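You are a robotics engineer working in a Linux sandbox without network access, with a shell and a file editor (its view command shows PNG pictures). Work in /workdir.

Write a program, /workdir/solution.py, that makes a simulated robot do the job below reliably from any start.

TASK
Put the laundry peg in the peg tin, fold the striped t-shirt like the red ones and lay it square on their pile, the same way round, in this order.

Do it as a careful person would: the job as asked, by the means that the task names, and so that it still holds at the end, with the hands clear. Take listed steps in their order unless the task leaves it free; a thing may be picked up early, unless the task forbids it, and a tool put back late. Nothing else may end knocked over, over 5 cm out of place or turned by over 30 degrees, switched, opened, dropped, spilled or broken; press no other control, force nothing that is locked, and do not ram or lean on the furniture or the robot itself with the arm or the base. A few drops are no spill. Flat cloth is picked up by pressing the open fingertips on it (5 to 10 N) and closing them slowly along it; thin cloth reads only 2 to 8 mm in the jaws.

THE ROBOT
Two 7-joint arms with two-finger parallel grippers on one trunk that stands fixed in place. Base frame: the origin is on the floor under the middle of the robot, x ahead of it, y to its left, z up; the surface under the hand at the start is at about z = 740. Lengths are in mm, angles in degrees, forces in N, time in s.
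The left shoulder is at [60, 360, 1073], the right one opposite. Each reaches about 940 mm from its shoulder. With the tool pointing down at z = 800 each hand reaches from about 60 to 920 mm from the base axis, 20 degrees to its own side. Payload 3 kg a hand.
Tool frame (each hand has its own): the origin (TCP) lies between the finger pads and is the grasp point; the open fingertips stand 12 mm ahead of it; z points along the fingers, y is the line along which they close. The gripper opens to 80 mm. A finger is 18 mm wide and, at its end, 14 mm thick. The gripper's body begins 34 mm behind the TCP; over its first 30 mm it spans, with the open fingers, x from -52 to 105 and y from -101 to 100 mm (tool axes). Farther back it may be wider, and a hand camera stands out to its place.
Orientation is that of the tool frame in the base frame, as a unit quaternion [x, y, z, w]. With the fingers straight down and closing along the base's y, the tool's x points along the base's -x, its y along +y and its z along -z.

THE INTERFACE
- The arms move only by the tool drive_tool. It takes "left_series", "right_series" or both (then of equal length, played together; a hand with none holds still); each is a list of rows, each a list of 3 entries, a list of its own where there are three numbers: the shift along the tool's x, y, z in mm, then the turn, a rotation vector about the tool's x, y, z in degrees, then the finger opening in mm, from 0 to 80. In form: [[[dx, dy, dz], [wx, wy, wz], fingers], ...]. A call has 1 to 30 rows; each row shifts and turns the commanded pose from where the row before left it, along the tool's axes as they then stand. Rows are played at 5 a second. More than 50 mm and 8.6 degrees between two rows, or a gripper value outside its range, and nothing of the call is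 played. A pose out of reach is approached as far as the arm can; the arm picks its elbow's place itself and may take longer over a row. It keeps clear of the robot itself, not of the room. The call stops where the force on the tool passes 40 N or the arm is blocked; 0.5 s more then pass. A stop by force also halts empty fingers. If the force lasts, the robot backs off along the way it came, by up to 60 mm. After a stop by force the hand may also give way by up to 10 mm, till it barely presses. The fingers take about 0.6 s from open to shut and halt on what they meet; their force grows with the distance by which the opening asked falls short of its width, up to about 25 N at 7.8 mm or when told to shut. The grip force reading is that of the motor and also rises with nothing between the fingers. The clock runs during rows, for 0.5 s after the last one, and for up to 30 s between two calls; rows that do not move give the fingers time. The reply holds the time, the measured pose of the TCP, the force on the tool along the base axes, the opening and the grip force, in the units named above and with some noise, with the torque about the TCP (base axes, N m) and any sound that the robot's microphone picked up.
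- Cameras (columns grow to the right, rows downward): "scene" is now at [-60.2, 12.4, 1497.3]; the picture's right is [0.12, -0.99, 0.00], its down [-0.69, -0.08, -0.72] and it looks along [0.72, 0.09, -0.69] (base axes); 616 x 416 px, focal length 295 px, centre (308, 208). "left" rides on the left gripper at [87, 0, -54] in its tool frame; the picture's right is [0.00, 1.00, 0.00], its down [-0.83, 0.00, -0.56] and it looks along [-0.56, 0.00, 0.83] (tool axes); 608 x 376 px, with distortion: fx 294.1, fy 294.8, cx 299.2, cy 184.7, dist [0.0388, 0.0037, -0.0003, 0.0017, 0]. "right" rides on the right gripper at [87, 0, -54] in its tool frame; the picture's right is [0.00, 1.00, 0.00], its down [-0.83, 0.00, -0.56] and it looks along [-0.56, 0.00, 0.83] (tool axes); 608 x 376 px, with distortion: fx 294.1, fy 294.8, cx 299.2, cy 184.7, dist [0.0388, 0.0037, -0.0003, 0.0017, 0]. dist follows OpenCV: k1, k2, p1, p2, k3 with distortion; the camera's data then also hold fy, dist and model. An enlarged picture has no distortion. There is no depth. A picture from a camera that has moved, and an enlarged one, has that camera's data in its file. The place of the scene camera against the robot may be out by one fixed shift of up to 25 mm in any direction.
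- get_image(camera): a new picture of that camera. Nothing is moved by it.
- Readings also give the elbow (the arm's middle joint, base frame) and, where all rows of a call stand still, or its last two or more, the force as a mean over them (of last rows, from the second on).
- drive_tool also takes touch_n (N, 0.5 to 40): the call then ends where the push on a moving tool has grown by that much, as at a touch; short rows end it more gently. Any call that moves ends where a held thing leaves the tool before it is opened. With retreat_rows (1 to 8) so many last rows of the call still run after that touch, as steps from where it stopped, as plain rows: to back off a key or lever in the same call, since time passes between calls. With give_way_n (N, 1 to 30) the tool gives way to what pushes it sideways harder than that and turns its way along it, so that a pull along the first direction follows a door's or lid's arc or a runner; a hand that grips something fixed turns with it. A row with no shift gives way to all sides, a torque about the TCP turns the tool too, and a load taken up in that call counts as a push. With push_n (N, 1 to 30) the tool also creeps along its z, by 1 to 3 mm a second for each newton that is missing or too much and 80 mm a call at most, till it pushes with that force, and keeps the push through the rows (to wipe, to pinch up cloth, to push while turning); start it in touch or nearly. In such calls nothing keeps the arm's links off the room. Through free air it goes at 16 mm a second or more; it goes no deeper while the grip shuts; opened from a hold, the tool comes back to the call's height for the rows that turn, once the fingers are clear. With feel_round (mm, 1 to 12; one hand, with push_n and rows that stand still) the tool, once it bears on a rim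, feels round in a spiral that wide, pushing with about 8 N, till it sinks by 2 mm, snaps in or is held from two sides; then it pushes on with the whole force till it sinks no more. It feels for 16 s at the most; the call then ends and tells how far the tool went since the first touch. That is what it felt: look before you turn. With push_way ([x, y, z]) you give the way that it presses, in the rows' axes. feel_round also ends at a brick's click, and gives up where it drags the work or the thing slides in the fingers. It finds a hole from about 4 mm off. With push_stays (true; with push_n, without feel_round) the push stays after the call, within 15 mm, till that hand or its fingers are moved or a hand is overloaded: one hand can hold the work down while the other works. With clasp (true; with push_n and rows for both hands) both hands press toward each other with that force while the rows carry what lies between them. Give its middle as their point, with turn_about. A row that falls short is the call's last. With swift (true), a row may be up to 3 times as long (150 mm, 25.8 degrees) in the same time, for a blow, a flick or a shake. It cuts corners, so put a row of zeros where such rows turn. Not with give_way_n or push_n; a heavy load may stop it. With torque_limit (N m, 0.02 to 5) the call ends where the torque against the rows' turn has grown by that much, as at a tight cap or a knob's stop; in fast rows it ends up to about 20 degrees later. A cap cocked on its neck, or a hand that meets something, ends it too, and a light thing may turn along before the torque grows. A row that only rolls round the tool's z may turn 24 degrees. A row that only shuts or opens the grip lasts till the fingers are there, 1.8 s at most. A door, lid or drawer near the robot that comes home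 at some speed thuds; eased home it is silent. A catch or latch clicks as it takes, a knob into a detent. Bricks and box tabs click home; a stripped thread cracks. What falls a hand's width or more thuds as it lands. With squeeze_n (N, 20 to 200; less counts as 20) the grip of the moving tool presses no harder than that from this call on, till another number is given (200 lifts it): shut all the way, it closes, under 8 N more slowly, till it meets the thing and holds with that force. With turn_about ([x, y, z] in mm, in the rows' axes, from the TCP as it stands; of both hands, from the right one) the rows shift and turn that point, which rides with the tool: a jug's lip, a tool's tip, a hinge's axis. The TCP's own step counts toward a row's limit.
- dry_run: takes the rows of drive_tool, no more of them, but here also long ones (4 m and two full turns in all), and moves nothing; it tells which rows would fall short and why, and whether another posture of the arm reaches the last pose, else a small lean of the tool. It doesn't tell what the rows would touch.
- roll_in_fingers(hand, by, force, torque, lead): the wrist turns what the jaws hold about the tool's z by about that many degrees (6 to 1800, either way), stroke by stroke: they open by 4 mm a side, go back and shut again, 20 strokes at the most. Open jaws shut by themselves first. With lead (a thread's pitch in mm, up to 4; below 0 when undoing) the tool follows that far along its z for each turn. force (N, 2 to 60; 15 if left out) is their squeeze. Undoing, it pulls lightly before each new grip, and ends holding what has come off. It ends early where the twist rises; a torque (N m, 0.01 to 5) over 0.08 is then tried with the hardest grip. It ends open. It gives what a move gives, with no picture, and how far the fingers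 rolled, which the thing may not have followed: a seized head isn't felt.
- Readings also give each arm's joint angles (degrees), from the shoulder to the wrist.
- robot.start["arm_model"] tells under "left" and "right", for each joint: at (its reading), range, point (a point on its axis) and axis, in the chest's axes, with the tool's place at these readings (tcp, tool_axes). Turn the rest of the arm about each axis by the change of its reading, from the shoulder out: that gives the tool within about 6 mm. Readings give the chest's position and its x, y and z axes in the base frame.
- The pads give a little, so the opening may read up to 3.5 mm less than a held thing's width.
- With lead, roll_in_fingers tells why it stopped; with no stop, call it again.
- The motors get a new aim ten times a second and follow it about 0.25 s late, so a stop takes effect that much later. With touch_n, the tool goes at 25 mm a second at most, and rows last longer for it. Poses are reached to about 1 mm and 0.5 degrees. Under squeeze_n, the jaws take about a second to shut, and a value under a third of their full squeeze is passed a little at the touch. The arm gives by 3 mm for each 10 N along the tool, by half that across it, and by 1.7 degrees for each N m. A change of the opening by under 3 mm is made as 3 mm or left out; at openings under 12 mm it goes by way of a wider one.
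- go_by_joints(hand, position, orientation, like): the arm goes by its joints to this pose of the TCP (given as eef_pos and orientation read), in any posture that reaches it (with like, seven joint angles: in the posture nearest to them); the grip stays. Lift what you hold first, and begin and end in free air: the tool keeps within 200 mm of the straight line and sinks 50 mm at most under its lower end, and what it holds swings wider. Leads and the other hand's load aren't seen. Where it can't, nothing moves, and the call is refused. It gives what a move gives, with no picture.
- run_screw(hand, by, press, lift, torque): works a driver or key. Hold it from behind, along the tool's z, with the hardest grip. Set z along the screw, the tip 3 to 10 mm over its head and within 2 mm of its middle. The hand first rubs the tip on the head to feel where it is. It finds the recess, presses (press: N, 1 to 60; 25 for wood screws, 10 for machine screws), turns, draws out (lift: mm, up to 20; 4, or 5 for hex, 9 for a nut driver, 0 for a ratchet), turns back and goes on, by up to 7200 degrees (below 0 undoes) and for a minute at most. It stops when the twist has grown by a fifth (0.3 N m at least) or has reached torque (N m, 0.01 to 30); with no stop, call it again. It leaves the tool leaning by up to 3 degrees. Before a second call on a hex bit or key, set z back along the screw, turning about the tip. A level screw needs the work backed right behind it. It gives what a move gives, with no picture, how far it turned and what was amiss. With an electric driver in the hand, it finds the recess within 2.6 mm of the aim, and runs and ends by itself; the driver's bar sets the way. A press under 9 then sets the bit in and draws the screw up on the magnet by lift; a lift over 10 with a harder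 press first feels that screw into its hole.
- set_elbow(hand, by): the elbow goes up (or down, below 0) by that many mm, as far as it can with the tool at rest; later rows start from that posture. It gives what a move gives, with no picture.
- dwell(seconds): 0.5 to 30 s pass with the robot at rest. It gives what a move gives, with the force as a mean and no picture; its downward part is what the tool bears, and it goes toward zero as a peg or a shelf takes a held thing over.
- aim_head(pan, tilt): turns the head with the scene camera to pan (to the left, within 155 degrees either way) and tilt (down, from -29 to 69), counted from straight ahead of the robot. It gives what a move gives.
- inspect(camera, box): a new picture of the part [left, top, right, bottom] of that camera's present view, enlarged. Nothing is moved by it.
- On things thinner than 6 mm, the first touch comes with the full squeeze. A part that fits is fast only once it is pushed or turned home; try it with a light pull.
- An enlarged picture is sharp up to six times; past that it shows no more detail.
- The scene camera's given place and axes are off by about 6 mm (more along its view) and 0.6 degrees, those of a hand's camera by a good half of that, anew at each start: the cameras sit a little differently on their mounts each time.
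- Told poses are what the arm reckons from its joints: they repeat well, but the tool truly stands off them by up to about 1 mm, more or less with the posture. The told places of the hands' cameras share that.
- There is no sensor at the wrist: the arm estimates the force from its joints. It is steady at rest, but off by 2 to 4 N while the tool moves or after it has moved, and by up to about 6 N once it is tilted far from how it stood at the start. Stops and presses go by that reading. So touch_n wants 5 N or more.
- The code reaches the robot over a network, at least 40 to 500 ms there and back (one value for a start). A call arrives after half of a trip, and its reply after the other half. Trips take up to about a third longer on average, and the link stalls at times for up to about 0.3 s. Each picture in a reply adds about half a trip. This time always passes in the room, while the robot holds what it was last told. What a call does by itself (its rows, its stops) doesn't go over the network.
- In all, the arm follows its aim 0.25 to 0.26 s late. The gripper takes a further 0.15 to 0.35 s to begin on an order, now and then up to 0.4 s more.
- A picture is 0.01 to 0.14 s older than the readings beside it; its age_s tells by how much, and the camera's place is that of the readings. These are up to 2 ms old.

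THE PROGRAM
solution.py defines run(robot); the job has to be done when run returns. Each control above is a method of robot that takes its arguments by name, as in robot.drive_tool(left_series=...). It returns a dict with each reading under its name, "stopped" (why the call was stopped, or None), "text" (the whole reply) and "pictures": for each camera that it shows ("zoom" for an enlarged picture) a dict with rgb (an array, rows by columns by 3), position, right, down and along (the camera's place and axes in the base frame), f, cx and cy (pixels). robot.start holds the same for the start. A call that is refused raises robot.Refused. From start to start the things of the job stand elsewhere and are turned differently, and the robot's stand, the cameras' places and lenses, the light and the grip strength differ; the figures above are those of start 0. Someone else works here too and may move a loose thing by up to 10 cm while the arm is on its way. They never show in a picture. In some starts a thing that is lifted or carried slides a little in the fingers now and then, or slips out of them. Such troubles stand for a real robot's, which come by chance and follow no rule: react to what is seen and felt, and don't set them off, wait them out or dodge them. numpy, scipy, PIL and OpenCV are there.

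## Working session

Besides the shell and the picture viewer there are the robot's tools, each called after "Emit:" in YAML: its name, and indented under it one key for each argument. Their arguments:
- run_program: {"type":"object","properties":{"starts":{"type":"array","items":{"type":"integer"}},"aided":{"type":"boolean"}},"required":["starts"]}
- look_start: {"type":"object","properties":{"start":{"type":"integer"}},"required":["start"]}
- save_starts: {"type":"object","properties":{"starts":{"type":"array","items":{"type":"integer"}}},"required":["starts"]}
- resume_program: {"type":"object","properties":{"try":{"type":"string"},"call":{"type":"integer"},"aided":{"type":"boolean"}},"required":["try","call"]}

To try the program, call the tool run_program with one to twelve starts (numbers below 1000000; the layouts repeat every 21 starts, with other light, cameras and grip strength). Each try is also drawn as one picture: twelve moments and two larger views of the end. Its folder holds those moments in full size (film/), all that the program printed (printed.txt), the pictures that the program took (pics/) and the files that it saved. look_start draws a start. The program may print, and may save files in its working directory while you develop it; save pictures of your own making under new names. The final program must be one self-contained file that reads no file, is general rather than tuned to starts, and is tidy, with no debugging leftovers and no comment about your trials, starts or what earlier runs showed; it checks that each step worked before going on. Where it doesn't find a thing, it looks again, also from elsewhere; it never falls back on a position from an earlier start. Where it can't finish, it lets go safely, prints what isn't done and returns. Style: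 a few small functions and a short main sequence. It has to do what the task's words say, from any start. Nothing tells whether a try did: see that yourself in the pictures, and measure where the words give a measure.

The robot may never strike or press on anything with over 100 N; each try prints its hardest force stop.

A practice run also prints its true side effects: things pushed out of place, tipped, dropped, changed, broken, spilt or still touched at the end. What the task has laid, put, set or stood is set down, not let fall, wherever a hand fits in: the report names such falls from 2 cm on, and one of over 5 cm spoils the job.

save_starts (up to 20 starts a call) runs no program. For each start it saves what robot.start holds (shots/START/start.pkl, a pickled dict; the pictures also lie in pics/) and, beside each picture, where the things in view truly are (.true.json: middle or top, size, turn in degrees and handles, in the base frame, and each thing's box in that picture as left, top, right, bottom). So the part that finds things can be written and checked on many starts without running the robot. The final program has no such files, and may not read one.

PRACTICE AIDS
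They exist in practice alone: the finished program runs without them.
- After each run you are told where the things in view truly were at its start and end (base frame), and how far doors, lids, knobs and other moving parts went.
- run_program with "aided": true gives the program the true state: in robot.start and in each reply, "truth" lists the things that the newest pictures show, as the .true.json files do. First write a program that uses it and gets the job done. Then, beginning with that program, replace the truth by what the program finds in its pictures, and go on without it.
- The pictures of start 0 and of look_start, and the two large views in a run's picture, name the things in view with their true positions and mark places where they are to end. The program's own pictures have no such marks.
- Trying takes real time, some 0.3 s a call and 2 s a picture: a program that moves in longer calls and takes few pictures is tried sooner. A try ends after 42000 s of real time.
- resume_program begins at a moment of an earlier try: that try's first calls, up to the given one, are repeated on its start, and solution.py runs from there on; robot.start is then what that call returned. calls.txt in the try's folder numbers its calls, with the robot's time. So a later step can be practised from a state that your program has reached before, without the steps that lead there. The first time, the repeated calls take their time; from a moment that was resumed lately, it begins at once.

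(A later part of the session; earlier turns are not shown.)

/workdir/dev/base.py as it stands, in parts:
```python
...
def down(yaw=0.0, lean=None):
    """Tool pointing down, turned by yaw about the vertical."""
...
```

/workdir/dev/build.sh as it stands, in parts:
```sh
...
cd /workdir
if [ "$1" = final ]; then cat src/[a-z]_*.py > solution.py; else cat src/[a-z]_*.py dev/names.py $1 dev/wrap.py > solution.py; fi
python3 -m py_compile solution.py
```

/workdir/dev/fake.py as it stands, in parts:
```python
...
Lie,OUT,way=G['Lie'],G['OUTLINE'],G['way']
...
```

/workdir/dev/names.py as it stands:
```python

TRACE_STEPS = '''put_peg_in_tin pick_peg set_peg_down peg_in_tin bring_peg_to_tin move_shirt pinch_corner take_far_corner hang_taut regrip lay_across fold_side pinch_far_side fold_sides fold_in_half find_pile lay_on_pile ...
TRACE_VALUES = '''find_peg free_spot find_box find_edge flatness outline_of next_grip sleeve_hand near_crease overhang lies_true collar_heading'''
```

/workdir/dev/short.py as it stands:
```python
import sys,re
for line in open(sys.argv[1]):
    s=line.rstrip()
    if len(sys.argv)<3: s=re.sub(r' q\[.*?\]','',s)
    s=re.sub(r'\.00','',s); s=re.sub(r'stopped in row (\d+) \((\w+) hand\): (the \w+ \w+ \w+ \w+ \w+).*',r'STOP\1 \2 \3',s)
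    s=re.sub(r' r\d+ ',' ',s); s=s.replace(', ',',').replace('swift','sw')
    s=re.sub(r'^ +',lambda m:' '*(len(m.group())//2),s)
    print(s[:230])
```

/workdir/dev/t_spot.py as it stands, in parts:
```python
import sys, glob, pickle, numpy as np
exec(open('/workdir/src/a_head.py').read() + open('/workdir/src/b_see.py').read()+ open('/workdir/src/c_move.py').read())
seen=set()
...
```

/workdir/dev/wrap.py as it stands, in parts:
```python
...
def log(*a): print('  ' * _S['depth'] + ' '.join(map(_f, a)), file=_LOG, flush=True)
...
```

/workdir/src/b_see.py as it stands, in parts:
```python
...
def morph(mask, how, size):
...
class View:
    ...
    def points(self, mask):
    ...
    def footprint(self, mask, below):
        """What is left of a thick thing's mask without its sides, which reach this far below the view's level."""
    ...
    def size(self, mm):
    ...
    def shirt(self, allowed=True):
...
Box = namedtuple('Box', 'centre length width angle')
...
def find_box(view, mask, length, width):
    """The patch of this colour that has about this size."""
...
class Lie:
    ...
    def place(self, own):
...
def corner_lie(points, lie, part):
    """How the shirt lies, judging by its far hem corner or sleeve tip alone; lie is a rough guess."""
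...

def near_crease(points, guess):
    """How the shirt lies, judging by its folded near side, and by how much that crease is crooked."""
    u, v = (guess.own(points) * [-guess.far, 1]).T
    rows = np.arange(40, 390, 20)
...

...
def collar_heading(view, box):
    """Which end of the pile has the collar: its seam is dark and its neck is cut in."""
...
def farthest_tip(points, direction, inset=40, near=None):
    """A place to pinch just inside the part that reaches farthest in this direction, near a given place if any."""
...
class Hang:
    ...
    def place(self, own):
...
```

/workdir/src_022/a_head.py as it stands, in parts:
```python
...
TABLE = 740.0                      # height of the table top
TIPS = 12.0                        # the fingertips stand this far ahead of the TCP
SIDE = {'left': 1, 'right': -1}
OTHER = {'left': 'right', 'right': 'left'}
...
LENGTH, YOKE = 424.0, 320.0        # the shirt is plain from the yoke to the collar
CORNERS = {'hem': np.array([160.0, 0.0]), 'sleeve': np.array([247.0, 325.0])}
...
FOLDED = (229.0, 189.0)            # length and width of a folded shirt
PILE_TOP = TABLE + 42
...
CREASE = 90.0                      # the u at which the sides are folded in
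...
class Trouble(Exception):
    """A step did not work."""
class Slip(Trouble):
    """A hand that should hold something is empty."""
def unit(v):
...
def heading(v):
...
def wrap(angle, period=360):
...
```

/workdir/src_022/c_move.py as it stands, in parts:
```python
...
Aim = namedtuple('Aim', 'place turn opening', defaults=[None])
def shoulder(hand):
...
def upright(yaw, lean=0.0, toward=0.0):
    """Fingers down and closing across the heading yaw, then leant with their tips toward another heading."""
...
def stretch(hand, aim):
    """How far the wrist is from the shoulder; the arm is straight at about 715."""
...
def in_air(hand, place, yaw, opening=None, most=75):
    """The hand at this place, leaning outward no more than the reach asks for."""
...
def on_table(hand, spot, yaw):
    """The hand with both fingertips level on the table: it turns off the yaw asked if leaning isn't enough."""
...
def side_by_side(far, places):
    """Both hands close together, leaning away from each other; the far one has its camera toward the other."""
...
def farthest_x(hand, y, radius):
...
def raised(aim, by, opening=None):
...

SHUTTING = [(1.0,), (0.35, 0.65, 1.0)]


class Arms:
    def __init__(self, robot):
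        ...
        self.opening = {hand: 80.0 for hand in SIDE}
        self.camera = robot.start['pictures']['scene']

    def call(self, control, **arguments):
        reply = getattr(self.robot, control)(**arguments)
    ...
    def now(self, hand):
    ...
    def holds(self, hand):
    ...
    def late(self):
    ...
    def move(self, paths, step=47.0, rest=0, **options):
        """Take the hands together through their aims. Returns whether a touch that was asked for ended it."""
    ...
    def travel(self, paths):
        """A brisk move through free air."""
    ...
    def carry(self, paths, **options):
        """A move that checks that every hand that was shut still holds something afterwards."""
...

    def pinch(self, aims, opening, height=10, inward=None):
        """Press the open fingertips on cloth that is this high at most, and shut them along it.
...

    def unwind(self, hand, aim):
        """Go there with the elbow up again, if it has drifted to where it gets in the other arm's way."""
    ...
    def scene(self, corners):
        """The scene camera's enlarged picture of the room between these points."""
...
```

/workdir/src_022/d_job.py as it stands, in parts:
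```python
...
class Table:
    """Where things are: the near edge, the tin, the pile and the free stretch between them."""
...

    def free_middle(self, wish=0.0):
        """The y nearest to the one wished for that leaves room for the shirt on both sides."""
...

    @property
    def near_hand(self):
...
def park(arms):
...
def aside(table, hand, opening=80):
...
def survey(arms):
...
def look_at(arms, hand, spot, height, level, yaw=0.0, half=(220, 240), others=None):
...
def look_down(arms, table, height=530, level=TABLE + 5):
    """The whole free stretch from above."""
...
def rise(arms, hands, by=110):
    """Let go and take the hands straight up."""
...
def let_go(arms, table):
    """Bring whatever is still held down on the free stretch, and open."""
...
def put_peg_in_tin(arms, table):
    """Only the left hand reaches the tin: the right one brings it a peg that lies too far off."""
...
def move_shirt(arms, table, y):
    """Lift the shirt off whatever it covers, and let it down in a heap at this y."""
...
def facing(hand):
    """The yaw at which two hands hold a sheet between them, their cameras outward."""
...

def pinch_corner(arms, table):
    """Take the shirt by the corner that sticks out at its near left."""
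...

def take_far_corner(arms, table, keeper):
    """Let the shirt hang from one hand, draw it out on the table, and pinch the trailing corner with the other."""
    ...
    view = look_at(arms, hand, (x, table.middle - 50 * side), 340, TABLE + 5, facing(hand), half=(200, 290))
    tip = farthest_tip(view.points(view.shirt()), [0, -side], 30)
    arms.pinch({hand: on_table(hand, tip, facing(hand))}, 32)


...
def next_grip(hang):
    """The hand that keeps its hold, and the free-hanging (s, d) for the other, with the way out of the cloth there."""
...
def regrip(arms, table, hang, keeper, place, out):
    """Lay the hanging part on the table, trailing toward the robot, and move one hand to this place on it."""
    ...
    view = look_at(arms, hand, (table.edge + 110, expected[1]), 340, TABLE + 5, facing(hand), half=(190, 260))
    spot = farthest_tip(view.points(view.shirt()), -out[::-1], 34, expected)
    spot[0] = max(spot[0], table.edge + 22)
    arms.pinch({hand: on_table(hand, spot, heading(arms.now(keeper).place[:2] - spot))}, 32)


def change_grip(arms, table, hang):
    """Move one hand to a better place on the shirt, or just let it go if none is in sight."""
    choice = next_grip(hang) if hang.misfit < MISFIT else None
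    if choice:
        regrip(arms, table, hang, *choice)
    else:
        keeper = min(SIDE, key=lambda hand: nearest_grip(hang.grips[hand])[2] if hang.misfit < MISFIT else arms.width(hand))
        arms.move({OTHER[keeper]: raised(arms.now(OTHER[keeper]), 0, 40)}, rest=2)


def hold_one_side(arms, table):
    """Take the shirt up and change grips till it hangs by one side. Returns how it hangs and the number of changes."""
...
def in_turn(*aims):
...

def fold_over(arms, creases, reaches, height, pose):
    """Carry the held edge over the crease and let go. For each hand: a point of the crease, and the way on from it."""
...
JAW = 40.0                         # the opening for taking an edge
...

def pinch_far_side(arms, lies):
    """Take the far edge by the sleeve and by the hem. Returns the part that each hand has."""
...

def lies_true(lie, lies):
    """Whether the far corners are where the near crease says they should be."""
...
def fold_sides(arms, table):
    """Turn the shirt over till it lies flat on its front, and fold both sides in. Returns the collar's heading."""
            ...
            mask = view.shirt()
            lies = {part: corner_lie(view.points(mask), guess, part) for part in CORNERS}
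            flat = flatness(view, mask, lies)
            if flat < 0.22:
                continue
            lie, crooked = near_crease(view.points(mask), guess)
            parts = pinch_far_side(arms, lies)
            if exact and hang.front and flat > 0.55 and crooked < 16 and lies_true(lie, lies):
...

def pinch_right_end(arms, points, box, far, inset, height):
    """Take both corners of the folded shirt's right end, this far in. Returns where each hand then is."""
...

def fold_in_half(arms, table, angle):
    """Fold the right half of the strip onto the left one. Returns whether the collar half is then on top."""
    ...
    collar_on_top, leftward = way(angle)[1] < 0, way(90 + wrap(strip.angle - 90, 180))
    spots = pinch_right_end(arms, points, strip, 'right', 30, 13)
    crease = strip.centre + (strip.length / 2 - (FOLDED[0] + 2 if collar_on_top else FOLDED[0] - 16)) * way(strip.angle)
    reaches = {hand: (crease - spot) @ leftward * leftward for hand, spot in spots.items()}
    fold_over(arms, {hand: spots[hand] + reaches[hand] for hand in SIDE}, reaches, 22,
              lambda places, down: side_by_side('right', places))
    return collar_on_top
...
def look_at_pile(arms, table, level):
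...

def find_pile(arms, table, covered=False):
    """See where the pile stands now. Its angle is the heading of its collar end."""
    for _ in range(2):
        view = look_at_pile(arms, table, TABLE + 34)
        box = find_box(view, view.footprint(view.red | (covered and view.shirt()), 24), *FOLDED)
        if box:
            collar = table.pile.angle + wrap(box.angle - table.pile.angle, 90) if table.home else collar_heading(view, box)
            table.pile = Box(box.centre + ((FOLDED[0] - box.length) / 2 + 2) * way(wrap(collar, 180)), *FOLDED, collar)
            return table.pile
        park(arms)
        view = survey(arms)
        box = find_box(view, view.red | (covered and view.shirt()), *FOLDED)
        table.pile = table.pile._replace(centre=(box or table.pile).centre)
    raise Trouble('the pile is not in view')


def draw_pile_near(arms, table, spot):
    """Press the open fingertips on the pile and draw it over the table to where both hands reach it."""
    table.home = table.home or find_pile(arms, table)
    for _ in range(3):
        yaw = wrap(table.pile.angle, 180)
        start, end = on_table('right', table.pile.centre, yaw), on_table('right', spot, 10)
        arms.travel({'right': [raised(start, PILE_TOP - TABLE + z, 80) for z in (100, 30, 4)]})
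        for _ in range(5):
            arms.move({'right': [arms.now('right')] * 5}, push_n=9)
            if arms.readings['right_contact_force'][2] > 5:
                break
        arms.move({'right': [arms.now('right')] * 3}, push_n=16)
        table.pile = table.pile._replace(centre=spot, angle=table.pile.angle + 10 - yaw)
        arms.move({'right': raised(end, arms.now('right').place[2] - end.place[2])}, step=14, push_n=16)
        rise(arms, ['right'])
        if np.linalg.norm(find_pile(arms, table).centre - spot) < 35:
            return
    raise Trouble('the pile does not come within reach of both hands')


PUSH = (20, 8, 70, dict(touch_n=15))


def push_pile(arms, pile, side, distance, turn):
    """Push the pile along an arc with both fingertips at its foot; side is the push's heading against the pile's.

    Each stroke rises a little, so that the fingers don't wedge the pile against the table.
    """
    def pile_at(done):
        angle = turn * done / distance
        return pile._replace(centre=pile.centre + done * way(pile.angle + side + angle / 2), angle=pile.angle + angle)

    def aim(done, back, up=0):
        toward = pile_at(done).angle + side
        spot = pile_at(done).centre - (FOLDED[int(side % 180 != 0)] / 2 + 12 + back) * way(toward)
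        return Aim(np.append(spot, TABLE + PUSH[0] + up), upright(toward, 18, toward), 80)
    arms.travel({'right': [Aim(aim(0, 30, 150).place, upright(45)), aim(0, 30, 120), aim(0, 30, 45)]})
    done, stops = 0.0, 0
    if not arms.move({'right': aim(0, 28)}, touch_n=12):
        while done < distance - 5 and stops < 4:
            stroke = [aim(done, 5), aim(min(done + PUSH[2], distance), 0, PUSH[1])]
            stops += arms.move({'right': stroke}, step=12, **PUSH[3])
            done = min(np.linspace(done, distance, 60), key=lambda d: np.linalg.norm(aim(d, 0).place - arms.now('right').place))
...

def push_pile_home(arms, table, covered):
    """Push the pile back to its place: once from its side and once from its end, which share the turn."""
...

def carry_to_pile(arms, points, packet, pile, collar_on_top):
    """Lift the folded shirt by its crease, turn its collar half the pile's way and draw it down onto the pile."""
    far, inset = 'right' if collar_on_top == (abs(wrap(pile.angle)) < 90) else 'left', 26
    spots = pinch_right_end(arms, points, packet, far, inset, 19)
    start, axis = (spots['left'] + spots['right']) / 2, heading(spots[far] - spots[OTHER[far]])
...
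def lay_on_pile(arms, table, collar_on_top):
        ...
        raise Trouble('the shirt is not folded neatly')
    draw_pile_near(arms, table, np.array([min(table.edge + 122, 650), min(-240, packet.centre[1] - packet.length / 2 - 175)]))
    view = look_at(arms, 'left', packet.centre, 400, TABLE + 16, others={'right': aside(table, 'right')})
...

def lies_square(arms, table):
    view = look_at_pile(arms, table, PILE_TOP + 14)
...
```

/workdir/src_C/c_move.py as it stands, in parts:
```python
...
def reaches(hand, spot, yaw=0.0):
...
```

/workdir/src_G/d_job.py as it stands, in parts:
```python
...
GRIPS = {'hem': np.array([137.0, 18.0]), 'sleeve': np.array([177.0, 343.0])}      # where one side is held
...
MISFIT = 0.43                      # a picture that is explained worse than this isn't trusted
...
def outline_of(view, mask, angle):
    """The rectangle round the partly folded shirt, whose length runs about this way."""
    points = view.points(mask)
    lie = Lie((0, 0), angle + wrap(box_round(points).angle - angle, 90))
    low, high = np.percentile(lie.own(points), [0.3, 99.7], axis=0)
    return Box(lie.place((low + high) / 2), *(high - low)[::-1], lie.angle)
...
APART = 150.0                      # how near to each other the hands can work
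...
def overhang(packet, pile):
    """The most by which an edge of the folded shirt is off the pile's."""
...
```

View /workdir/pics/m.png

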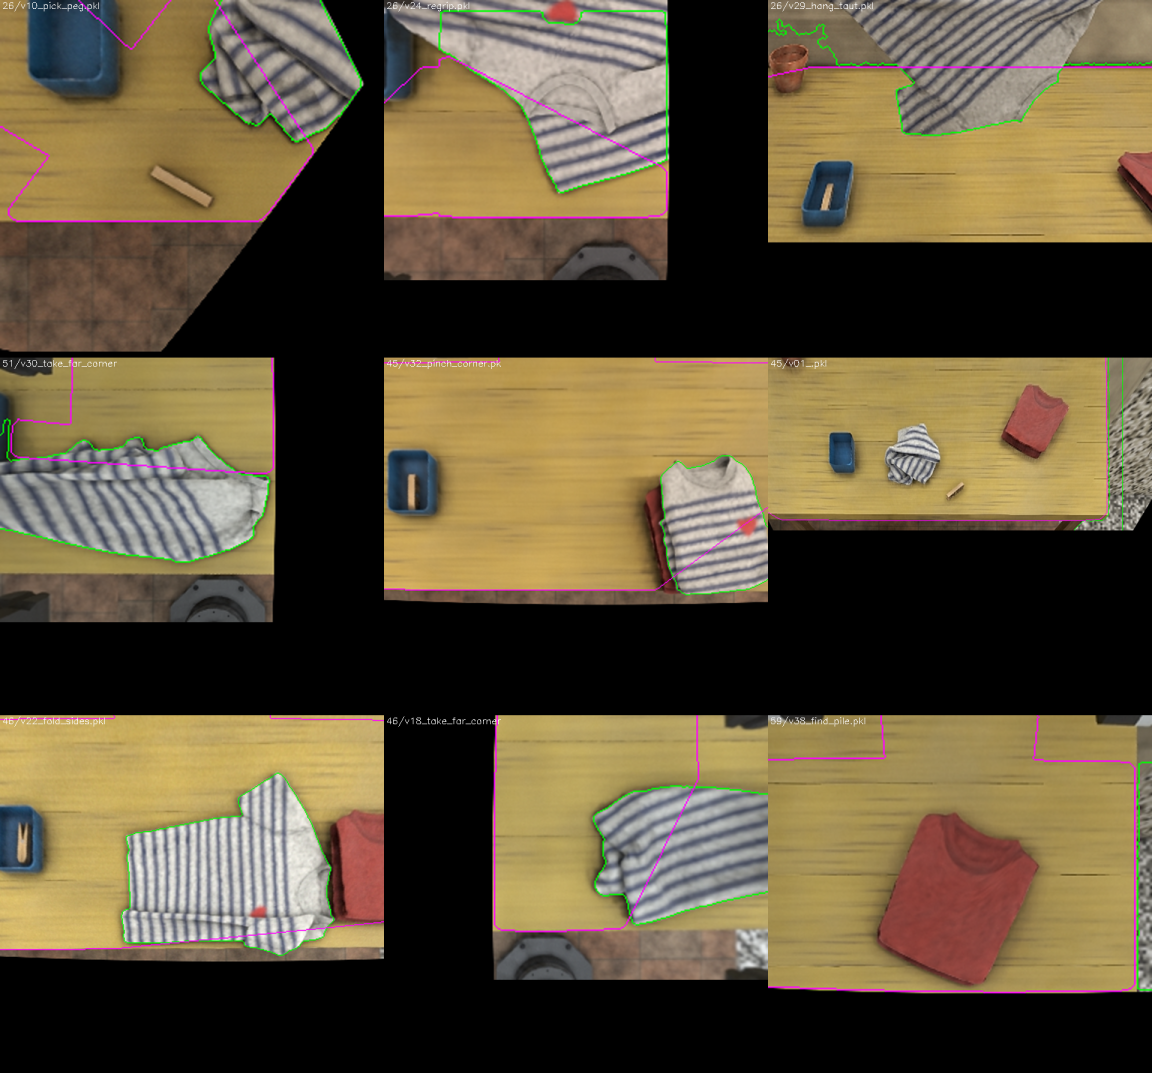

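```bash
cd /workdir; python3 - <<'E'
def sub(path, old, new, n=1):
    s=open(path).read(); assert s.count(old)==n, (path, old, s.count(old))
    open(path,'w').write(s.replace(old,new))
def between(path, a, b, new):
    s=open(path).read(); i=s.index(a); j=s.index(b,i); open(path,'w').write(s[:i]+new+s[j:])
c='src/c_move.py'; d='src/d_job.py'
sub(c,"SHUTTING = [(1.0,), (0.35, 0.65, 1.0)]\n\n\n","")
sub(c,"""        self.camera = robot.start['pictures']['scene']
""","""        self.camera = robot.start['pictures']['scene']
        self.newest = 'left'           # the hand that pinched last
""")
between(c,"    def pinch(self","    def unwind",'''    def pinch(self, aims, opening, height, inward=None):
        """Press the open fingertips on cloth that is this high at most, and shut them along it.

        At an edge, the finger that is farther inward stays where it is. A hand that misses tries once more.
        """
        inward = {hand: np.append(inward[hand] if inward else (0, 0), 0) for hand in aims}
        for approach in ((65, 65, 25, 0), (20, 20, 0)):
            self.move({hand: [raised(aim, height + z, opening) for z in approach] for hand, aim in aims.items()}, step=95)
            paths = {hand: [self.now(hand)] * (3 + int(height / 2.6)) for hand in aims}
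            self.move({hand: path + [Aim(path[0].place + opening / 2 * inward[hand], path[0].turn, 0)]
                       for hand, path in paths.items()}, push_n=7)
            if not all(map(self.holds, aims)):
                self.call('dwell', seconds=0.5)
            self.newest = list(aims)[-1]
            aims = {hand: aim._replace(place=aim.place + 4 * inward[hand]) for hand, aim in aims.items() if not self.holds(hand)}
            opening += 10
            if not aims:
                return
        raise Slip('the fingers took no cloth')

''')
between(d,"    def free_middle","    @property",'''    def room(self):
        """The least and the most y at which the shirt's middle leaves room for it on both sides."""
        side = np.abs(way(self.pile.angle)) @ FOLDED[::-1] / 2
        return self.pile.centre[1] + side + 255, self.tin.centre[1] - 273

    def free_middle(self, wish=None):
        low, high = self.room()
        wish = np.clip((low + high) / 2, -80, 0) if wish is None else wish
        return float(np.clip(wish, low, high)) if low < high else (low + high) / 2

    def height_under(self, aims, least):
        """How high things may stand where the hands come down."""
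        near = [np.all(np.abs(Lie(box.centre, box.angle).own(aim.place[:2])) < [box.width / 2 + 42, box.length / 2 + 42])
                for box in (self.tin, self.pile) for aim in aims.values()]
        return 56 if any(near) else least

''')
# pinches
between(d,"def pinch_corner","def take_far_corner",'''def pinch_at(arms, table, hand, spot, yaw, opening=32, height=10):
    aims = {hand: on_table(hand, spot, yaw)}
    arms.pinch(aims, opening, table.height_under(aims, height))


def pinch_corner(arms, table):
    """Take the shirt by the corner that sticks out at its near left."""
    view = look_down(arms, table)
    clear_of_tin = np.hypot(view.x - table.tin.centre[0], view.y - table.tin.centre[1]) > 115
    tip = farthest_tip(view.points(view.shirt(clear_of_tin & (view.x > table.edge))), way(120), 36)
    hand = 'right' if np.linalg.norm(tip - shoulder('right')[:2]) < 805 else 'left'
    arms.travel({OTHER[hand]: aside(table, OTHER[hand])})
    pinch_at(arms, table, hand, tip, 30 if hand == 'right' else -60, 36, 20)
    return hand


''')
sub(d,"""    tip = farthest_tip(view.points(view.shirt()), [0, -side], 30)
    arms.pinch({hand: on_table(hand, tip, facing(hand))}, 32)
""","""    pinch_at(arms, table, hand, farthest_tip(view.points(view.shirt(view.x > table.edge)), [0, -side], 30), facing(hand))
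""")
sub(d,"farthest_tip(view.points(view.shirt()), -out[::-1], 34, expected)","farthest_tip(view.points(view.shirt(view.x > table.edge)), -out[::-1], 34, expected)")
sub(d,"    arms.pinch({hand: on_table(hand, spot, heading(arms.now(keeper).place[:2] - spot))}, 32)\n","    pinch_at(arms, table, hand, spot, heading(arms.now(keeper).place[:2] - spot))\n")
between(d,"def change_grip","def hold_one_side",'''def change_grip(arms, table, hang):
    """Move one hand to a better place on the shirt, or just give up the older grip if none is in sight."""
    choice = next_grip(hang) if hang.misfit < MISFIT else None
    if choice:
        regrip(arms, table, hang, *choice)
    else:
        hand = OTHER[arms.newest]
        arms.move({hand: raised(arms.now(hand), 0, 40)}, rest=2)


''')
between(d,"def fold_over","JAW = ",'''def fold_over(arms, creases, reaches, heights, pose):
    """Carry the held edge over the crease and let go.

    For each hand: a point of the crease, the way on from it, and the height of the cloth on which the edge lands.
    """
    def aims(ahead, up, beyond=0, lift=0, opening=None):
        places = {hand: np.append(creases[hand] + ahead * reach + (beyond - 0.8 * heights[hand] * (up == 0)) * unit(reach),
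                                  TABLE + TIPS + heights[hand] + up * np.linalg.norm(reach) + lift)
                  for hand, reach in reaches.items()}
        return {hand: aim._replace(opening=opening) for hand, aim in pose(places, up == 0).items()}
    gap = 17 + max(map(arms.width, SIDE))
    arms.carry(in_turn(aims(-1, 0.03), aims(-0.6, 0.52), aims(0, 0.8), aims(0.55, 0.55), aims(1, 0, 0, 4)), step=35)
    arms.move(in_turn(*[aims(1, 0, 0, 0, gap)] * 3, aims(1, 0, 26), aims(1, 0, 34, 100)), step=35)


def fold_side(arms, lie, grips, side):
    """Fold the side that is held at these (u, v) over onto the shirt. The far sleeve lands on the near one."""
    inward, turn = -side * lie.axes[0], wrap(lie.angle - 90, 180)

    def pose(places, down):
        return {hand: Aim(place, upright(facing(hand) + turn, -14, heading(inward))) if down
                else in_air(hand, place, facing(hand) + turn, most=20) for hand, place in places.items()}
    fold_over(arms, {hand: lie.place([side * CREASE, v]) for hand, (_, v) in grips.items()},
              {hand: (u - CREASE) * inward for hand, (u, _) in grips.items()},
              {hand: 27 if side == lie.far and v > LENGTH / 2 else 14 for hand, (_, v) in grips.items()}, pose)


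''')
between(d,"def pinch_far_side","def lies_true",'''def pinch_far_side(arms, table, points, lies):
    """Take the far edge by the sleeve and by the hem. Returns the part that each hand has."""
    sleeve = 'left' if lies['sleeve'].axes[1, 1] > 0 else 'right'
    parts, aims, inward = {sleeve: 'sleeve', OTHER[sleeve]: 'hem'}, {}, {}
    for hand, part in parts.items():
        lie = lies[part]
        u, v = (GRIPS[part] + [JAW / 2, 0]) * [lie.far, 1]
        if part == 'sleeve':
            own = lie.own(points)
            v = min(v + 4, own[np.abs(own[:, 0] - u) < 5, 1].max(initial=v) - 15)
        x, y = lie.place([u, v])
        aims[hand] = on_table(hand, [min(x, farthest_x(hand, y, 835)), y], facing(hand) + wrap(lie.angle - 90, 180))
        inward[hand] = -lie.far * lie.axes[0]
    arms.pinch(aims, JAW, table.height_under(aims, 10), inward)
    return parts


''')
sub(d,"""            lies = {part: corner_lie(view.points(mask), guess, part) for part in CORNERS}
""","""            points = view.points(mask)
            lies = {part: corner_lie(points, guess, part) for part in CORNERS}
""")
sub(d,"near_crease(view.points(mask), guess)","near_crease(points, guess)")
sub(d,"parts = pinch_far_side(arms, lies)","parts = pinch_far_side(arms, table, points, lies)")
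between(d,"def pinch_right_end","def fold_in_half",'''def pinch_right_end(arms, table, points, box, far, inset, height):
    """Take both corners of the folded shirt's right end, this far in. Returns where each hand then is."""
    lie, spots = Lie(box.centre, 90 + wrap(box.angle - 90, 180)), {}
    u, v = lie.own(points).T
    middle = np.percentile(u[v < 70 - box.length / 2], [2, 98]).mean()
    for hand, across in ((far, APART / 2), (OTHER[far], -APART / 2)):
        end = v[np.abs(u - middle - 0.9 * across) < 14].min(initial=25 - box.length / 2)
        spots[hand] = lie.place([middle + across, end + inset])
    opening = inset + 15
    aims = side_by_side(far, {hand: np.append(spot - opening / 2 * lie.axes[1], TABLE + TIPS) for hand, spot in spots.items()})
    park(arms)
    arms.travel({hand: raised(aim._replace(place=aim.place + [0, 130 * SIDE[hand], 0]), 130) for hand, aim in aims.items()})
    arms.pinch(aims, opening, table.height_under(aims, height), dict.fromkeys(SIDE, lie.axes[1]))
    return spots


''')
sub(d,"pinch_right_end(arms, points, strip,","pinch_right_end(arms, table, points, strip,")
sub(d,"for hand in SIDE}, reaches, 22,\n","for hand in SIDE}, reaches, dict.fromkeys(SIDE, 22),\n")
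between(d,"def find_pile","def push_pile_home",'''def find_pile(arms, table, covered=False):
    """See where the pile stands now. Its angle is the heading of its collar end."""
    for _ in range(2):
        view = look_at_pile(arms, table, TABLE + (44 if covered else 34))
        box = find_box(view, view.footprint(view.red | (covered and view.cloth), 24), *FOLDED)
        if box:
            collar = table.pile.angle + wrap(box.angle - table.pile.angle, 90) if table.home else collar_heading(view, box)
            shortfall = 0 if covered else (FOLDED[0] - box.length) / 2 + 2
            table.pile = Box(box.centre + shortfall * way(wrap(collar, 180)), *FOLDED, collar)
            return table.pile
        park(arms)
        view = survey(arms)
        box = find_box(view, view.red | (covered and view.cloth & view.top), *FOLDED)
        table.pile = table.pile._replace(centre=(box or table.pile).centre)
    raise Trouble('the pile is not in view')


def slide(arms, start, end, top, force):
    """Press the right hand's open fingertips on what is this high at most, and draw it from one aim to the other."""
    arms.travel({'right': [raised(start, top + z, 80) for z in (100, 30, 4)]})
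    for _ in range(5):
        arms.move({'right': [arms.now('right')] * 5}, push_n=min(force, 9))
        if arms.readings['right_contact_force'][2] > min(force, 9) / 2:
            break
    arms.move({'right': [arms.now('right')] * 3}, push_n=force)
    arms.move({'right': raised(end, arms.now('right').place[2] - end.place[2])}, step=force - 2, push_n=force)
    rise(arms, ['right'])


def draw_pile(arms, table, spot):
    """Draw the pile over the table to this spot. The place that it first had is kept in mind."""
    table.home = table.home or table.pile
    for _ in range(3):
        pile, yaw = table.pile, wrap(table.pile.angle, 180)
        slide(arms, on_table('right', pile.centre, yaw), on_table('right', spot, 10), PILE_TOP - TABLE, 16)
        table.pile = pile._replace(centre=spot, angle=pile.angle + 10 - yaw)
        if np.linalg.norm(find_pile(arms, table).centre - spot) < 35:
            return
    raise Trouble('the pile does not follow the hand')


def make_room(arms, table):
    """Draw the pile aside if it stands where the shirt is to be folded."""
    find_pile(arms, table)
    low, high = table.room()
    middle = min(high - 20, 0)
    if low > middle + 10:
        x, y = (table.home or table.pile).centre
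        draw_pile(arms, table, np.array([x, min(y, middle - 380)]))
    table.middle = table.free_middle()


def push_pile(arms, pile, side, distance, turn):
    """Push the pile along an arc with both fingertips at its foot; side is the push's heading against the pile's."""
    def pile_at(done):
        angle = turn * done / distance
        return pile._replace(centre=pile.centre + done * way(pile.angle + side + angle / 2), angle=pile.angle + angle)

    def aim(done, back, up=0):
        toward = pile_at(done).angle + side
        spot = pile_at(done).centre - (FOLDED[int(side % 180 != 0)] / 2 + 12 + back) * way(toward)
        return Aim(np.append(spot, TABLE + 20 + up), upright(toward, 18, toward), 80)
    arms.travel({'right': [Aim(aim(0, 30, 150).place, upright(45)), aim(0, 30, 120), aim(0, 30, 50)]})
    if not arms.move({'right': aim(0, 28)}, touch_n=12):
        arms.move({'right': [aim(0, 5), aim(distance, 0)]}, step=12, touch_n=15)
    done = min(np.linspace(0, distance, 60), key=lambda d: np.linalg.norm(aim(d, 0).place[:2] - arms.now('right').place[:2]))
    arms.travel({'right': [aim(done, 30, 10), aim(done, 35, 120), Aim(aim(done, 35, 150).place, upright(45))]})
    return pile_at(done)


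''')
sub(d,"def push_pile_home(arms, table, covered):","def push_pile_home(arms, table, covered):")
sub(d,"def carry_to_pile(arms, points, packet, pile, collar_on_top):","def carry_to_pile(arms, table, points, collar_on_top):")
sub(d,"""    far, inset = 'right' if""","""    packet, pile = outline_of(points, 90), table.pile
    far, inset = 'right' if""")
sub(d,"pinch_right_end(arms, points, packet,","pinch_right_end(arms, table, points, packet,")
s=open(d).read(); i=s.index("    draw_pile_near(arms, table, np.array([min(table.edge + 122")
open(d,'w').write(s[:i]+'''    find_pile(arms, table)
    draw_pile(arms, table, np.array([min(table.edge + 122, 650), min(-240, packet.centre[1] - packet.length / 2 - 175)]))
    view = look_at(arms, 'left', packet.centre, 400, TABLE + 22, others={'right': aside(table, 'right')})
    carry_to_pile(arms, table, view.points(view.shirt()), collar_on_top)


def packet_on_pile(arms, table):
    view = look_at_pile(arms, table, PILE_TOP + 14)
    return outline_of(view.points(view.footprint(view.shirt(), 12)), table.pile.angle)


def square_up(arms, table):
    """Slide the folded shirt under the fingertips till its edges are over the pile's. Returns whether they are."""
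    pile, packet = table.pile, packet_on_pile(arms, table)
    for _ in range(2):
        shift, turn = pile.centre - packet.centre, np.clip(wrap(pile.angle - packet.angle), -8, 8)
        if overhang(packet, pile) < 15 or not 7 < np.linalg.norm(shift) + abs(turn) < 70:
            break
        spot, yaw = packet.centre + 20 * unit(shift), wrap(pile.angle, 180)
        slide(arms, on_table('right', spot, yaw), on_table('right', spot + shift, yaw + turn), 74, 6)
        packet = packet_on_pile(arms, table)
    return overhang(packet, pile) < 27


def covers_pile(arms, table):
    view = look_at_pile(arms, table, PILE_TOP)
    own = Lie(table.pile.centre, table.pile.angle).own(view.points(morph(view.cloth, cv2.MORPH_OPEN, view.size(10))))
    return np.all(np.abs(own) < np.add(FOLDED[::-1], 60) / 2, axis=1).sum() * view.res ** 2 > 600


def fold_and_stack(arms, table):
    done = False
    while not done and not arms.late():
        try:
            if table.home and covers_pile(arms, table):
                move_shirt(arms, table, table.middle + 80)
            make_room(arms, table)
            lay_on_pile(arms, table, fold_in_half(arms, table, fold_sides(arms, table)))
            done = square_up(arms, table)
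        except Trouble as trouble:
            print('shirt:', trouble)
            let_go(arms, table)
    if table.home:
        push_pile_home(arms, table, done or covers_pile(arms, table))
    if not done:
        raise Trouble('the shirt does not lie neatly folded on the pile')


def run(robot):
    arms = Arms(robot)
    try:
        table = Table(arms)
        put_peg_in_tin(arms, table)
        fold_and_stack(arms, table)
    except Trouble as trouble:
        print('Not done:', trouble)
    park(arms)
''')
sub('dev/names.py','draw_pile_near','draw_pile make_room slide square_up packet_on_pile')
E
sed -i 's/draw_pile_near/slide/g; s/lies_square/packet_on_pile/' dev/fake.py; sed -n 80,130p dev/fake.py
```

```text
        elif w in('fold_sides','lay_on_pile','fold_in_half') and 'look_at_pile' not in W:
            g=G['LAID']; Q=Lie(g.origin+[4,3],g.angle+2).own(P); Q[Q[...,0]*g.far<-96]=9999
            if w!='fold_sides': Q[np.abs(Q[...,0])>96]=9999
            if w=='lay_on_pile': Q[(Q[...,1]<205) if c_>0 else (Q[...,1]>225)]=9999
            cloth(Q,OUT,yoke=999)
        elif w=='lay_on_pile': cloth(Lie(s.pile-320*way(15),15).own(at(796)),[(-92,205),(92,205),(92,435),(-92,435)],True)
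        else: Q=Lie(s.heap,40).own(at(760)); cloth(Q,[110*way(a) for a in range(0,360,40)])
        return dict(c,rgb=cv2.GaussianBlur(im,(0,0),0.7))
    def get_image(s,camera):
        c=dict(s.cams[camera])
        if camera!='scene':
            R=Rot.from_quat(s.st[camera+'_orientation']); c['dist']=[0]*5
            c.update(position=s.st[camera+'_eef_pos']+R.apply([87,0,-54]),right=R.apply([0,1,0]),down=R.apply([-.829,0,-.559]),along=R.apply([-.559,0,.829]))
        s.st['time_s']+=0.3
        return dict(pictures={camera:s.paint(c) if camera!='scene' else c})
    def inspect(s,camera,box):
        c=dict(s.cams[camera]); assert box[2]>box[0] and box[3]>box[1]
        return dict(pictures={'zoom':s.paint(c)})
    def __getattr__(s,k): return lambda **kw: dict(s.st)
_fs=G['fold_side']
def fs(arms,lie,*a): G['LAID']=lie; return _fs(arms,lie,*a)
G['fold_side']=fs
_pp=G['push_pile']
def pp(*a):
    r=_pp(*a); F.pile,F.pa=r.centre,r.angle; return r
G['push_pile']=pp
F=Fake(N); G['run'](F)
print({k:(round(a),round(b)) for k,(a,b) in F.worst.items() if a>712 or b<760})
```

```bash
cd /workdir; python3 - <<'E'
def sub(path, old, new, n=1):
    s=open(path).read(); assert s.count(old)==n, (path, old, s.count(old))
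    open(path,'w').write(s.replace(old,new))
d='src/d_job.py'
sub(d,'''    """See where the pile stands now. Its angle is the heading of its collar end."""''','''    """See where the pile stands now; its angle is the heading of its collar end. Where it first stood is its home."""''')
sub(d,"""*FOLDED, collar)
            return table.pile""","""*FOLDED, collar)
            table.home = table.home or table.pile
            return table.pile""")
sub(d,'''    """Draw the pile over the table to this spot. The place that it first had is kept in mind."""
    table.home = table.home or table.pile
''','')
sub(d,"x, y = (table.home or table.pile).centre","x, y = table.home.centre")
sub(d,"yaw + turn), 74, 6)","yaw + turn), 74, 7)")
E
cat > dev/x.py <<'E'

import os, time
_N = int(os.getcwd().split('start')[-1].split('_')[0]) if 'start' in os.getcwd() else 0
REAL = 8400
def snap(arms, corners, name):
    cv2.imwrite(f"v{_S['n']:02d}z_{name}{_S['calls']}.png", arms.scene(corners)['rgb'][..., ::-1])
_carry = Arms.carry
def _peeking(self, paths, **options):
    r = _carry(self, paths, **options)
    if _S.get('where') in ('carry_to_pile', 'fold_in_half'):
        p = self.now('right').place
        snap(self, [p + [0, y, z] for y in (-180, 330) for z in (-300, 60)], 'peek')
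    return r
Arms.carry = _peeking
_fold_in_half = fold_in_half
def fold_in_half(*a):
    global REAL
    REAL = max(REAL, min(11000, time.time() - _T0 + 3600))
    return _fold_in_half(*a)
def reds():
    return [(np.round(t['centre'][:2]).astype(int).tolist(), int(wrap(t['yaw'] + 90, 180))) for t in _S['truth'] or [] if t['name'].startswith('folded')]
_look_at_pile = look_at_pile
def look_at_pile(*a):
    r = _look_at_pile(*a); log('reds', str(reds())); return r
_fold_and_stack = fold_and_stack
def fold_and_stack(arms, table):
    _fold_and_stack(arms, table)
    print('JOB DONE at', _S['t'], np.round(np.hstack(table.home)), reds())
    packet = packet_on_pile(arms, table)
    yaw = wrap(table.pile.angle, 180)
    for kind in ('drag', 'push')[::1 if _N % 2 else -1]:
        shift = 15 * way(yaw + 90) * (1 if kind == 'drag' else -1)
        log('EXPERIMENT', kind, shift)
        if kind == 'drag':
            spot = packet.centre + 20 * unit(shift) - 30 * way(yaw)
            slide(arms, on_table('right', spot, yaw), on_table('right', spot + shift, yaw), 74, 7)
        else:
            def aim(back, up=0):
                return Aim(np.append(packet.centre - (packet.width / 2 + 9 + back) * unit(shift), PILE_TOP + 17 + up), upright(heading(shift)), 80)
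            arms.travel({'right': [aim(25, 120), aim(25, 20)]})
            arms.move({'right': [aim(25), aim(-20), aim(15)]}, touch_n=12)
            arms.travel({'right': aim(15, 120)})
        packet = packet_on_pile(arms, table)
E
dev/build.sh dev/x.py; for n in 0 1 2 5 8 17 19; do echo == $n; python3 dev/fake.py $n 2>&1 | tail -4; done
```

```text
== 0
JOB DONE at 205.6 [ 765. -340.  229.  189.   15.] []
sim time 225.6
{'push_pile': (553, 760)}
== 1
JOB DONE at 212.9 [ 838. -436.  229.  189.  -28.] []
sim time 233.7
{'-': (747, 833), 'pinch_far_side': (702, 760), 'fold_in_half': (700, 752), 'packet_on_pile': (727, 976), 'push_pile': (553, 760)}
== 2
JOB DONE at 218.6 [ 775. -420.  229.  189.   33.] []
sim time 238.4
{'fold_in_half': (702, 760), 'push_pile': (552, 760)}
== 5
JOB DONE at 221.7 [ 790. -535.  229.  189.   33.] []
sim time 241.1
{'fold_side': (690, 756), 'fold_in_half': (701, 728), 'push_pile': (564, 760)}
== 8
JOB DONE at 220.9 [ 782. -579.  229.  189.   33.] []
sim time 240.3
{'pinch_right_end': (698, 725), 'push_pile': (576, 760)}
== 17
JOB DONE at 212.5 [ 786. -501.  229.  189.   33.] []
sim time 231.7
{'fold_in_half': (702, 760), 'push_pile': (553, 760)}
== 19
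JOB DONE at 204.4 [ 714. -269.  229.  189.  -28.] []
sim time 225.2
{'push_pile': (564, 760)}
```

```bash
cd /workdir; for s in 44 45 55 59; do echo == $s; python3 dev/short.py runs/022_start$s/log.txt q | awk '/> fold_in_half/,/> lay_on_pile/' | grep -E '#|SHORT' | tail -4 | cut -c1-200; done; cat > /tmp/t.py <<'E'
for f in 'a_head b_see c_move'.split(): exec(open(f'/workdir/src/{f}.py').read())
def low(aim):
    return [(aim.place+aim.turn.apply([x,y,-34])).round().astype(int).tolist() for x,y in ((105,21),(105,-21),(20,85),(20,-85))]
for R,L in (((715,215,774),(565,225,774)),((700,170,774),(550,170,774)),((700,200,774),(550,200,774)),((735,100,774),(585,100,774)),((735,135,774),(585,135,774)),((695,-327,752),(545,-327,752)),((695,-300,752),(545,-300,752)),((730,-277,752),(580,-277,752))):
    A=side_by_side('right',{'right':np.array(R,float),'left':np.array(L,float)})
    for h,a in A.items():
        f=a.turn.apply([0,0,1]); print(h,a.place,'lean',round(np.degrees(np.arccos(-f[2]))),'to',round(heading(f)),'stretch',round(stretch(h,a)),low(a))
E
python3 /tmp/t.py; python3 dev/mont.py m 4 470 runs/022_start{44,45,55,59}/v2[58]z*peek*.png runs/022_start55/v30z*.png 2>&1 | tail -1; ls runs/022_start{44,45,55,59}/*peek*
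```

```text
== 44
 #144 t305.2 L[533,137,777] F[1,0,1] w1.8 g36 q[29,31,-13,135,-56,-11,50] R[683,146,772] F[-3,-1,0] w1.8 g36 q[16,82,53,48,-60,64,52]
 #146 t307.2 L[533,163,774] F[-1,-1,1] w18.7 g0 q[25,31,-13,137,-58,-12,48] R[683,152,775] F[0,-1,-1] w18.7 g0 q[15,82,53,50,-60,61,54]
 SHORT right 103 2 [682.1,180.5,874.0]
 SHORT left 100 9 [532.4,170.4,874.0]
== 45
 #152 t329.5 L[547,135,839] F[1,0,-4] w2.0 g42 q[20,23,-7,135,-70,-10,55] R[696,142,821] F[0,1,-1] w1.7 g42 q[13,76,52,54,-57,62,58]
 SHORT right 53 7 [697.3,172.8,778.0]
 SHORT left 74 6 [547.3,177.1,778.0]
 #154 t332.6 L[548,211,874] F[1,-2,-2] w18.8 g0 q[13,17,-10,141,-74,-15,49] R[698,206,874] F[-2,1,-1] w18.8 g0 q[18,76,53,50,-60,54,62]
== 55
 SHORT left 30 3 [571.8,212.0,778.0]
 #160 t338.6 L[572,212,774] F[-1,-2,1] w19.2 g0 q[2,32,5,136,-41,-8,17] R[722,207,778] F[0,-3,0] w19.2 g0 q[22,83,34,48,-61,21,69]
 SHORT right 103 5 [725.7,243.9,874.0]
 SHORT left 105 9 [575.1,245.9,874.0]
== 59
  #142 t307.0 sw L[546,-223,766] F[1,-1,0] w44.5 g0 q[47,56,4,85,-25,22,40] R[696,-225,765] F[0,0,-1] w44.7 g0 q[-1,55,16,80,-10,66,17]
  #143 t310.4 push_n L[550,-204,758] F[2,-1,7] w3.4 g30 q[46,55,3,89,-26,19,40] R[693,-203,759] F[-1,-2,10] w2.6 g30 q[1,56,16,80,-10,65,18]
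 #144 t316.1 L[538,148,774] F[-9,-5,0] w3.1 g30 q[28,31,-12,138,-43,-13,35] R[689,153,780] F[10,4,0] w2.6 g30 q[12,90,71,48,-79,68,57]
 #146 t319.9 L[541,184,872] F[0,0,-1] w20.3 g0 q[12,14,2,149,-27,-12,15] R[684,190,873] F[0,0,-1] w20.5 g0 q[12,80,68,54,-74,64,59]
right [715. 215. 774.] lean 38 to 41 stretch 701 [[605, 237, 764], [607, 200, 746], [678, 281, 829], [685, 128, 755]]
left [565. 225. 774.] lean 20 to -34 stretch 396 [[485, 304, 770], [462, 269, 770], [587, 313, 799], [492, 171, 799]]
right [700. 170. 774.] lean 16 to 40 stretch 700 [[590, 187, 788], [591, 145, 781], [672, 248, 817], [675, 81, 787]]
left [550. 170. 774.] lean 20 to -30 stretch 396 [[465, 243, 770], [444, 207, 770], [566, 259, 799], [481, 112, 799]]
right [700. 200. 774.] lean 24 to 41 stretch 701 [[589, 216, 779], [591, 175, 767], [667, 274, 822], [674, 110, 776]]
left [550. 200. 774.] lean 20 to -30 stretch 387 [[465, 273, 770], [444, 237, 770], [566, 289, 799], [481, 142, 799]]
right [735. 100. 774.] lean 12 to 34 stretch 697 [[626, 118, 792], [626, 76, 787], [709, 181, 814], [710, 12, 794]]
left [585. 100. 774.] lean 20 to -30 stretch 453 [[500, 173, 770], [479, 137, 770], [601, 189, 799], [516, 42, 799]]
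right [735. 135. 774.] lean 18 to 36 stretch 701 [[624, 152, 784], [625, 111, 776], [705, 213, 817], [709, 46, 786]]
left [585. 135. 774.] lean 20 to -30 stretch 439 [[500, 208, 770], [479, 172, 770], [601, 224, 799], [516, 77, 799]]
right [ 695. -327.  752.] lean 20 to -180 stretch 631 [[608, -306, 820], [608, -348, 820], [688, -242, 791], [688, -412, 791]]
left [ 545. -327.  752.] lean 24 to -34 stretch 701 [[460, -254, 740], [439, -290, 742], [560, -237, 773], [475, -384, 778]]
right [ 695. -300.  752.] lean 20 to -180 stretch 633 [[608, -279, 820], [608, -321, 820], [688, -215, 791], [688, -385, 791]]
left [ 545. -300.  752.] lean 20 to -30 stretch 688 [[460, -227, 748], [439, -263, 748], [561, -211, 777], [476, -358, 777]]
right [ 730. -277.  752.] lean 20 to -180 stretch 670 [[643, -256, 820], [643, -298, 820], [723, -192, 791], [723, -362, 791]]
left [ 580. -277.  752.] lean 20 to -30 stretch 690 [[495, -204, 748], [474, -240, 748], [596, -188, 777], [511, -335, 777]]
AttributeError: 'NoneType' object has no attribute 'shape'
runs/022_start44/v28z_peek144.png
runs/022_start44/v32z_peek165.png
runs/022_start44/v32z_peek167.png
runs/022_start45/v25z_peek152.png
runs/022_start45/v29z_peek173.png
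runs/022_start45/v29z_peek175.png
runs/022_start55/v30z_peek158.png
runs/022_start55/v34z_peek179.png
runs/022_start55/v34z_peek181.png
runs/022_start59/v28z_peek144.png
runs/022_start59/v32z_peek166.png
runs/022_start59/v32z_peek168.png
```

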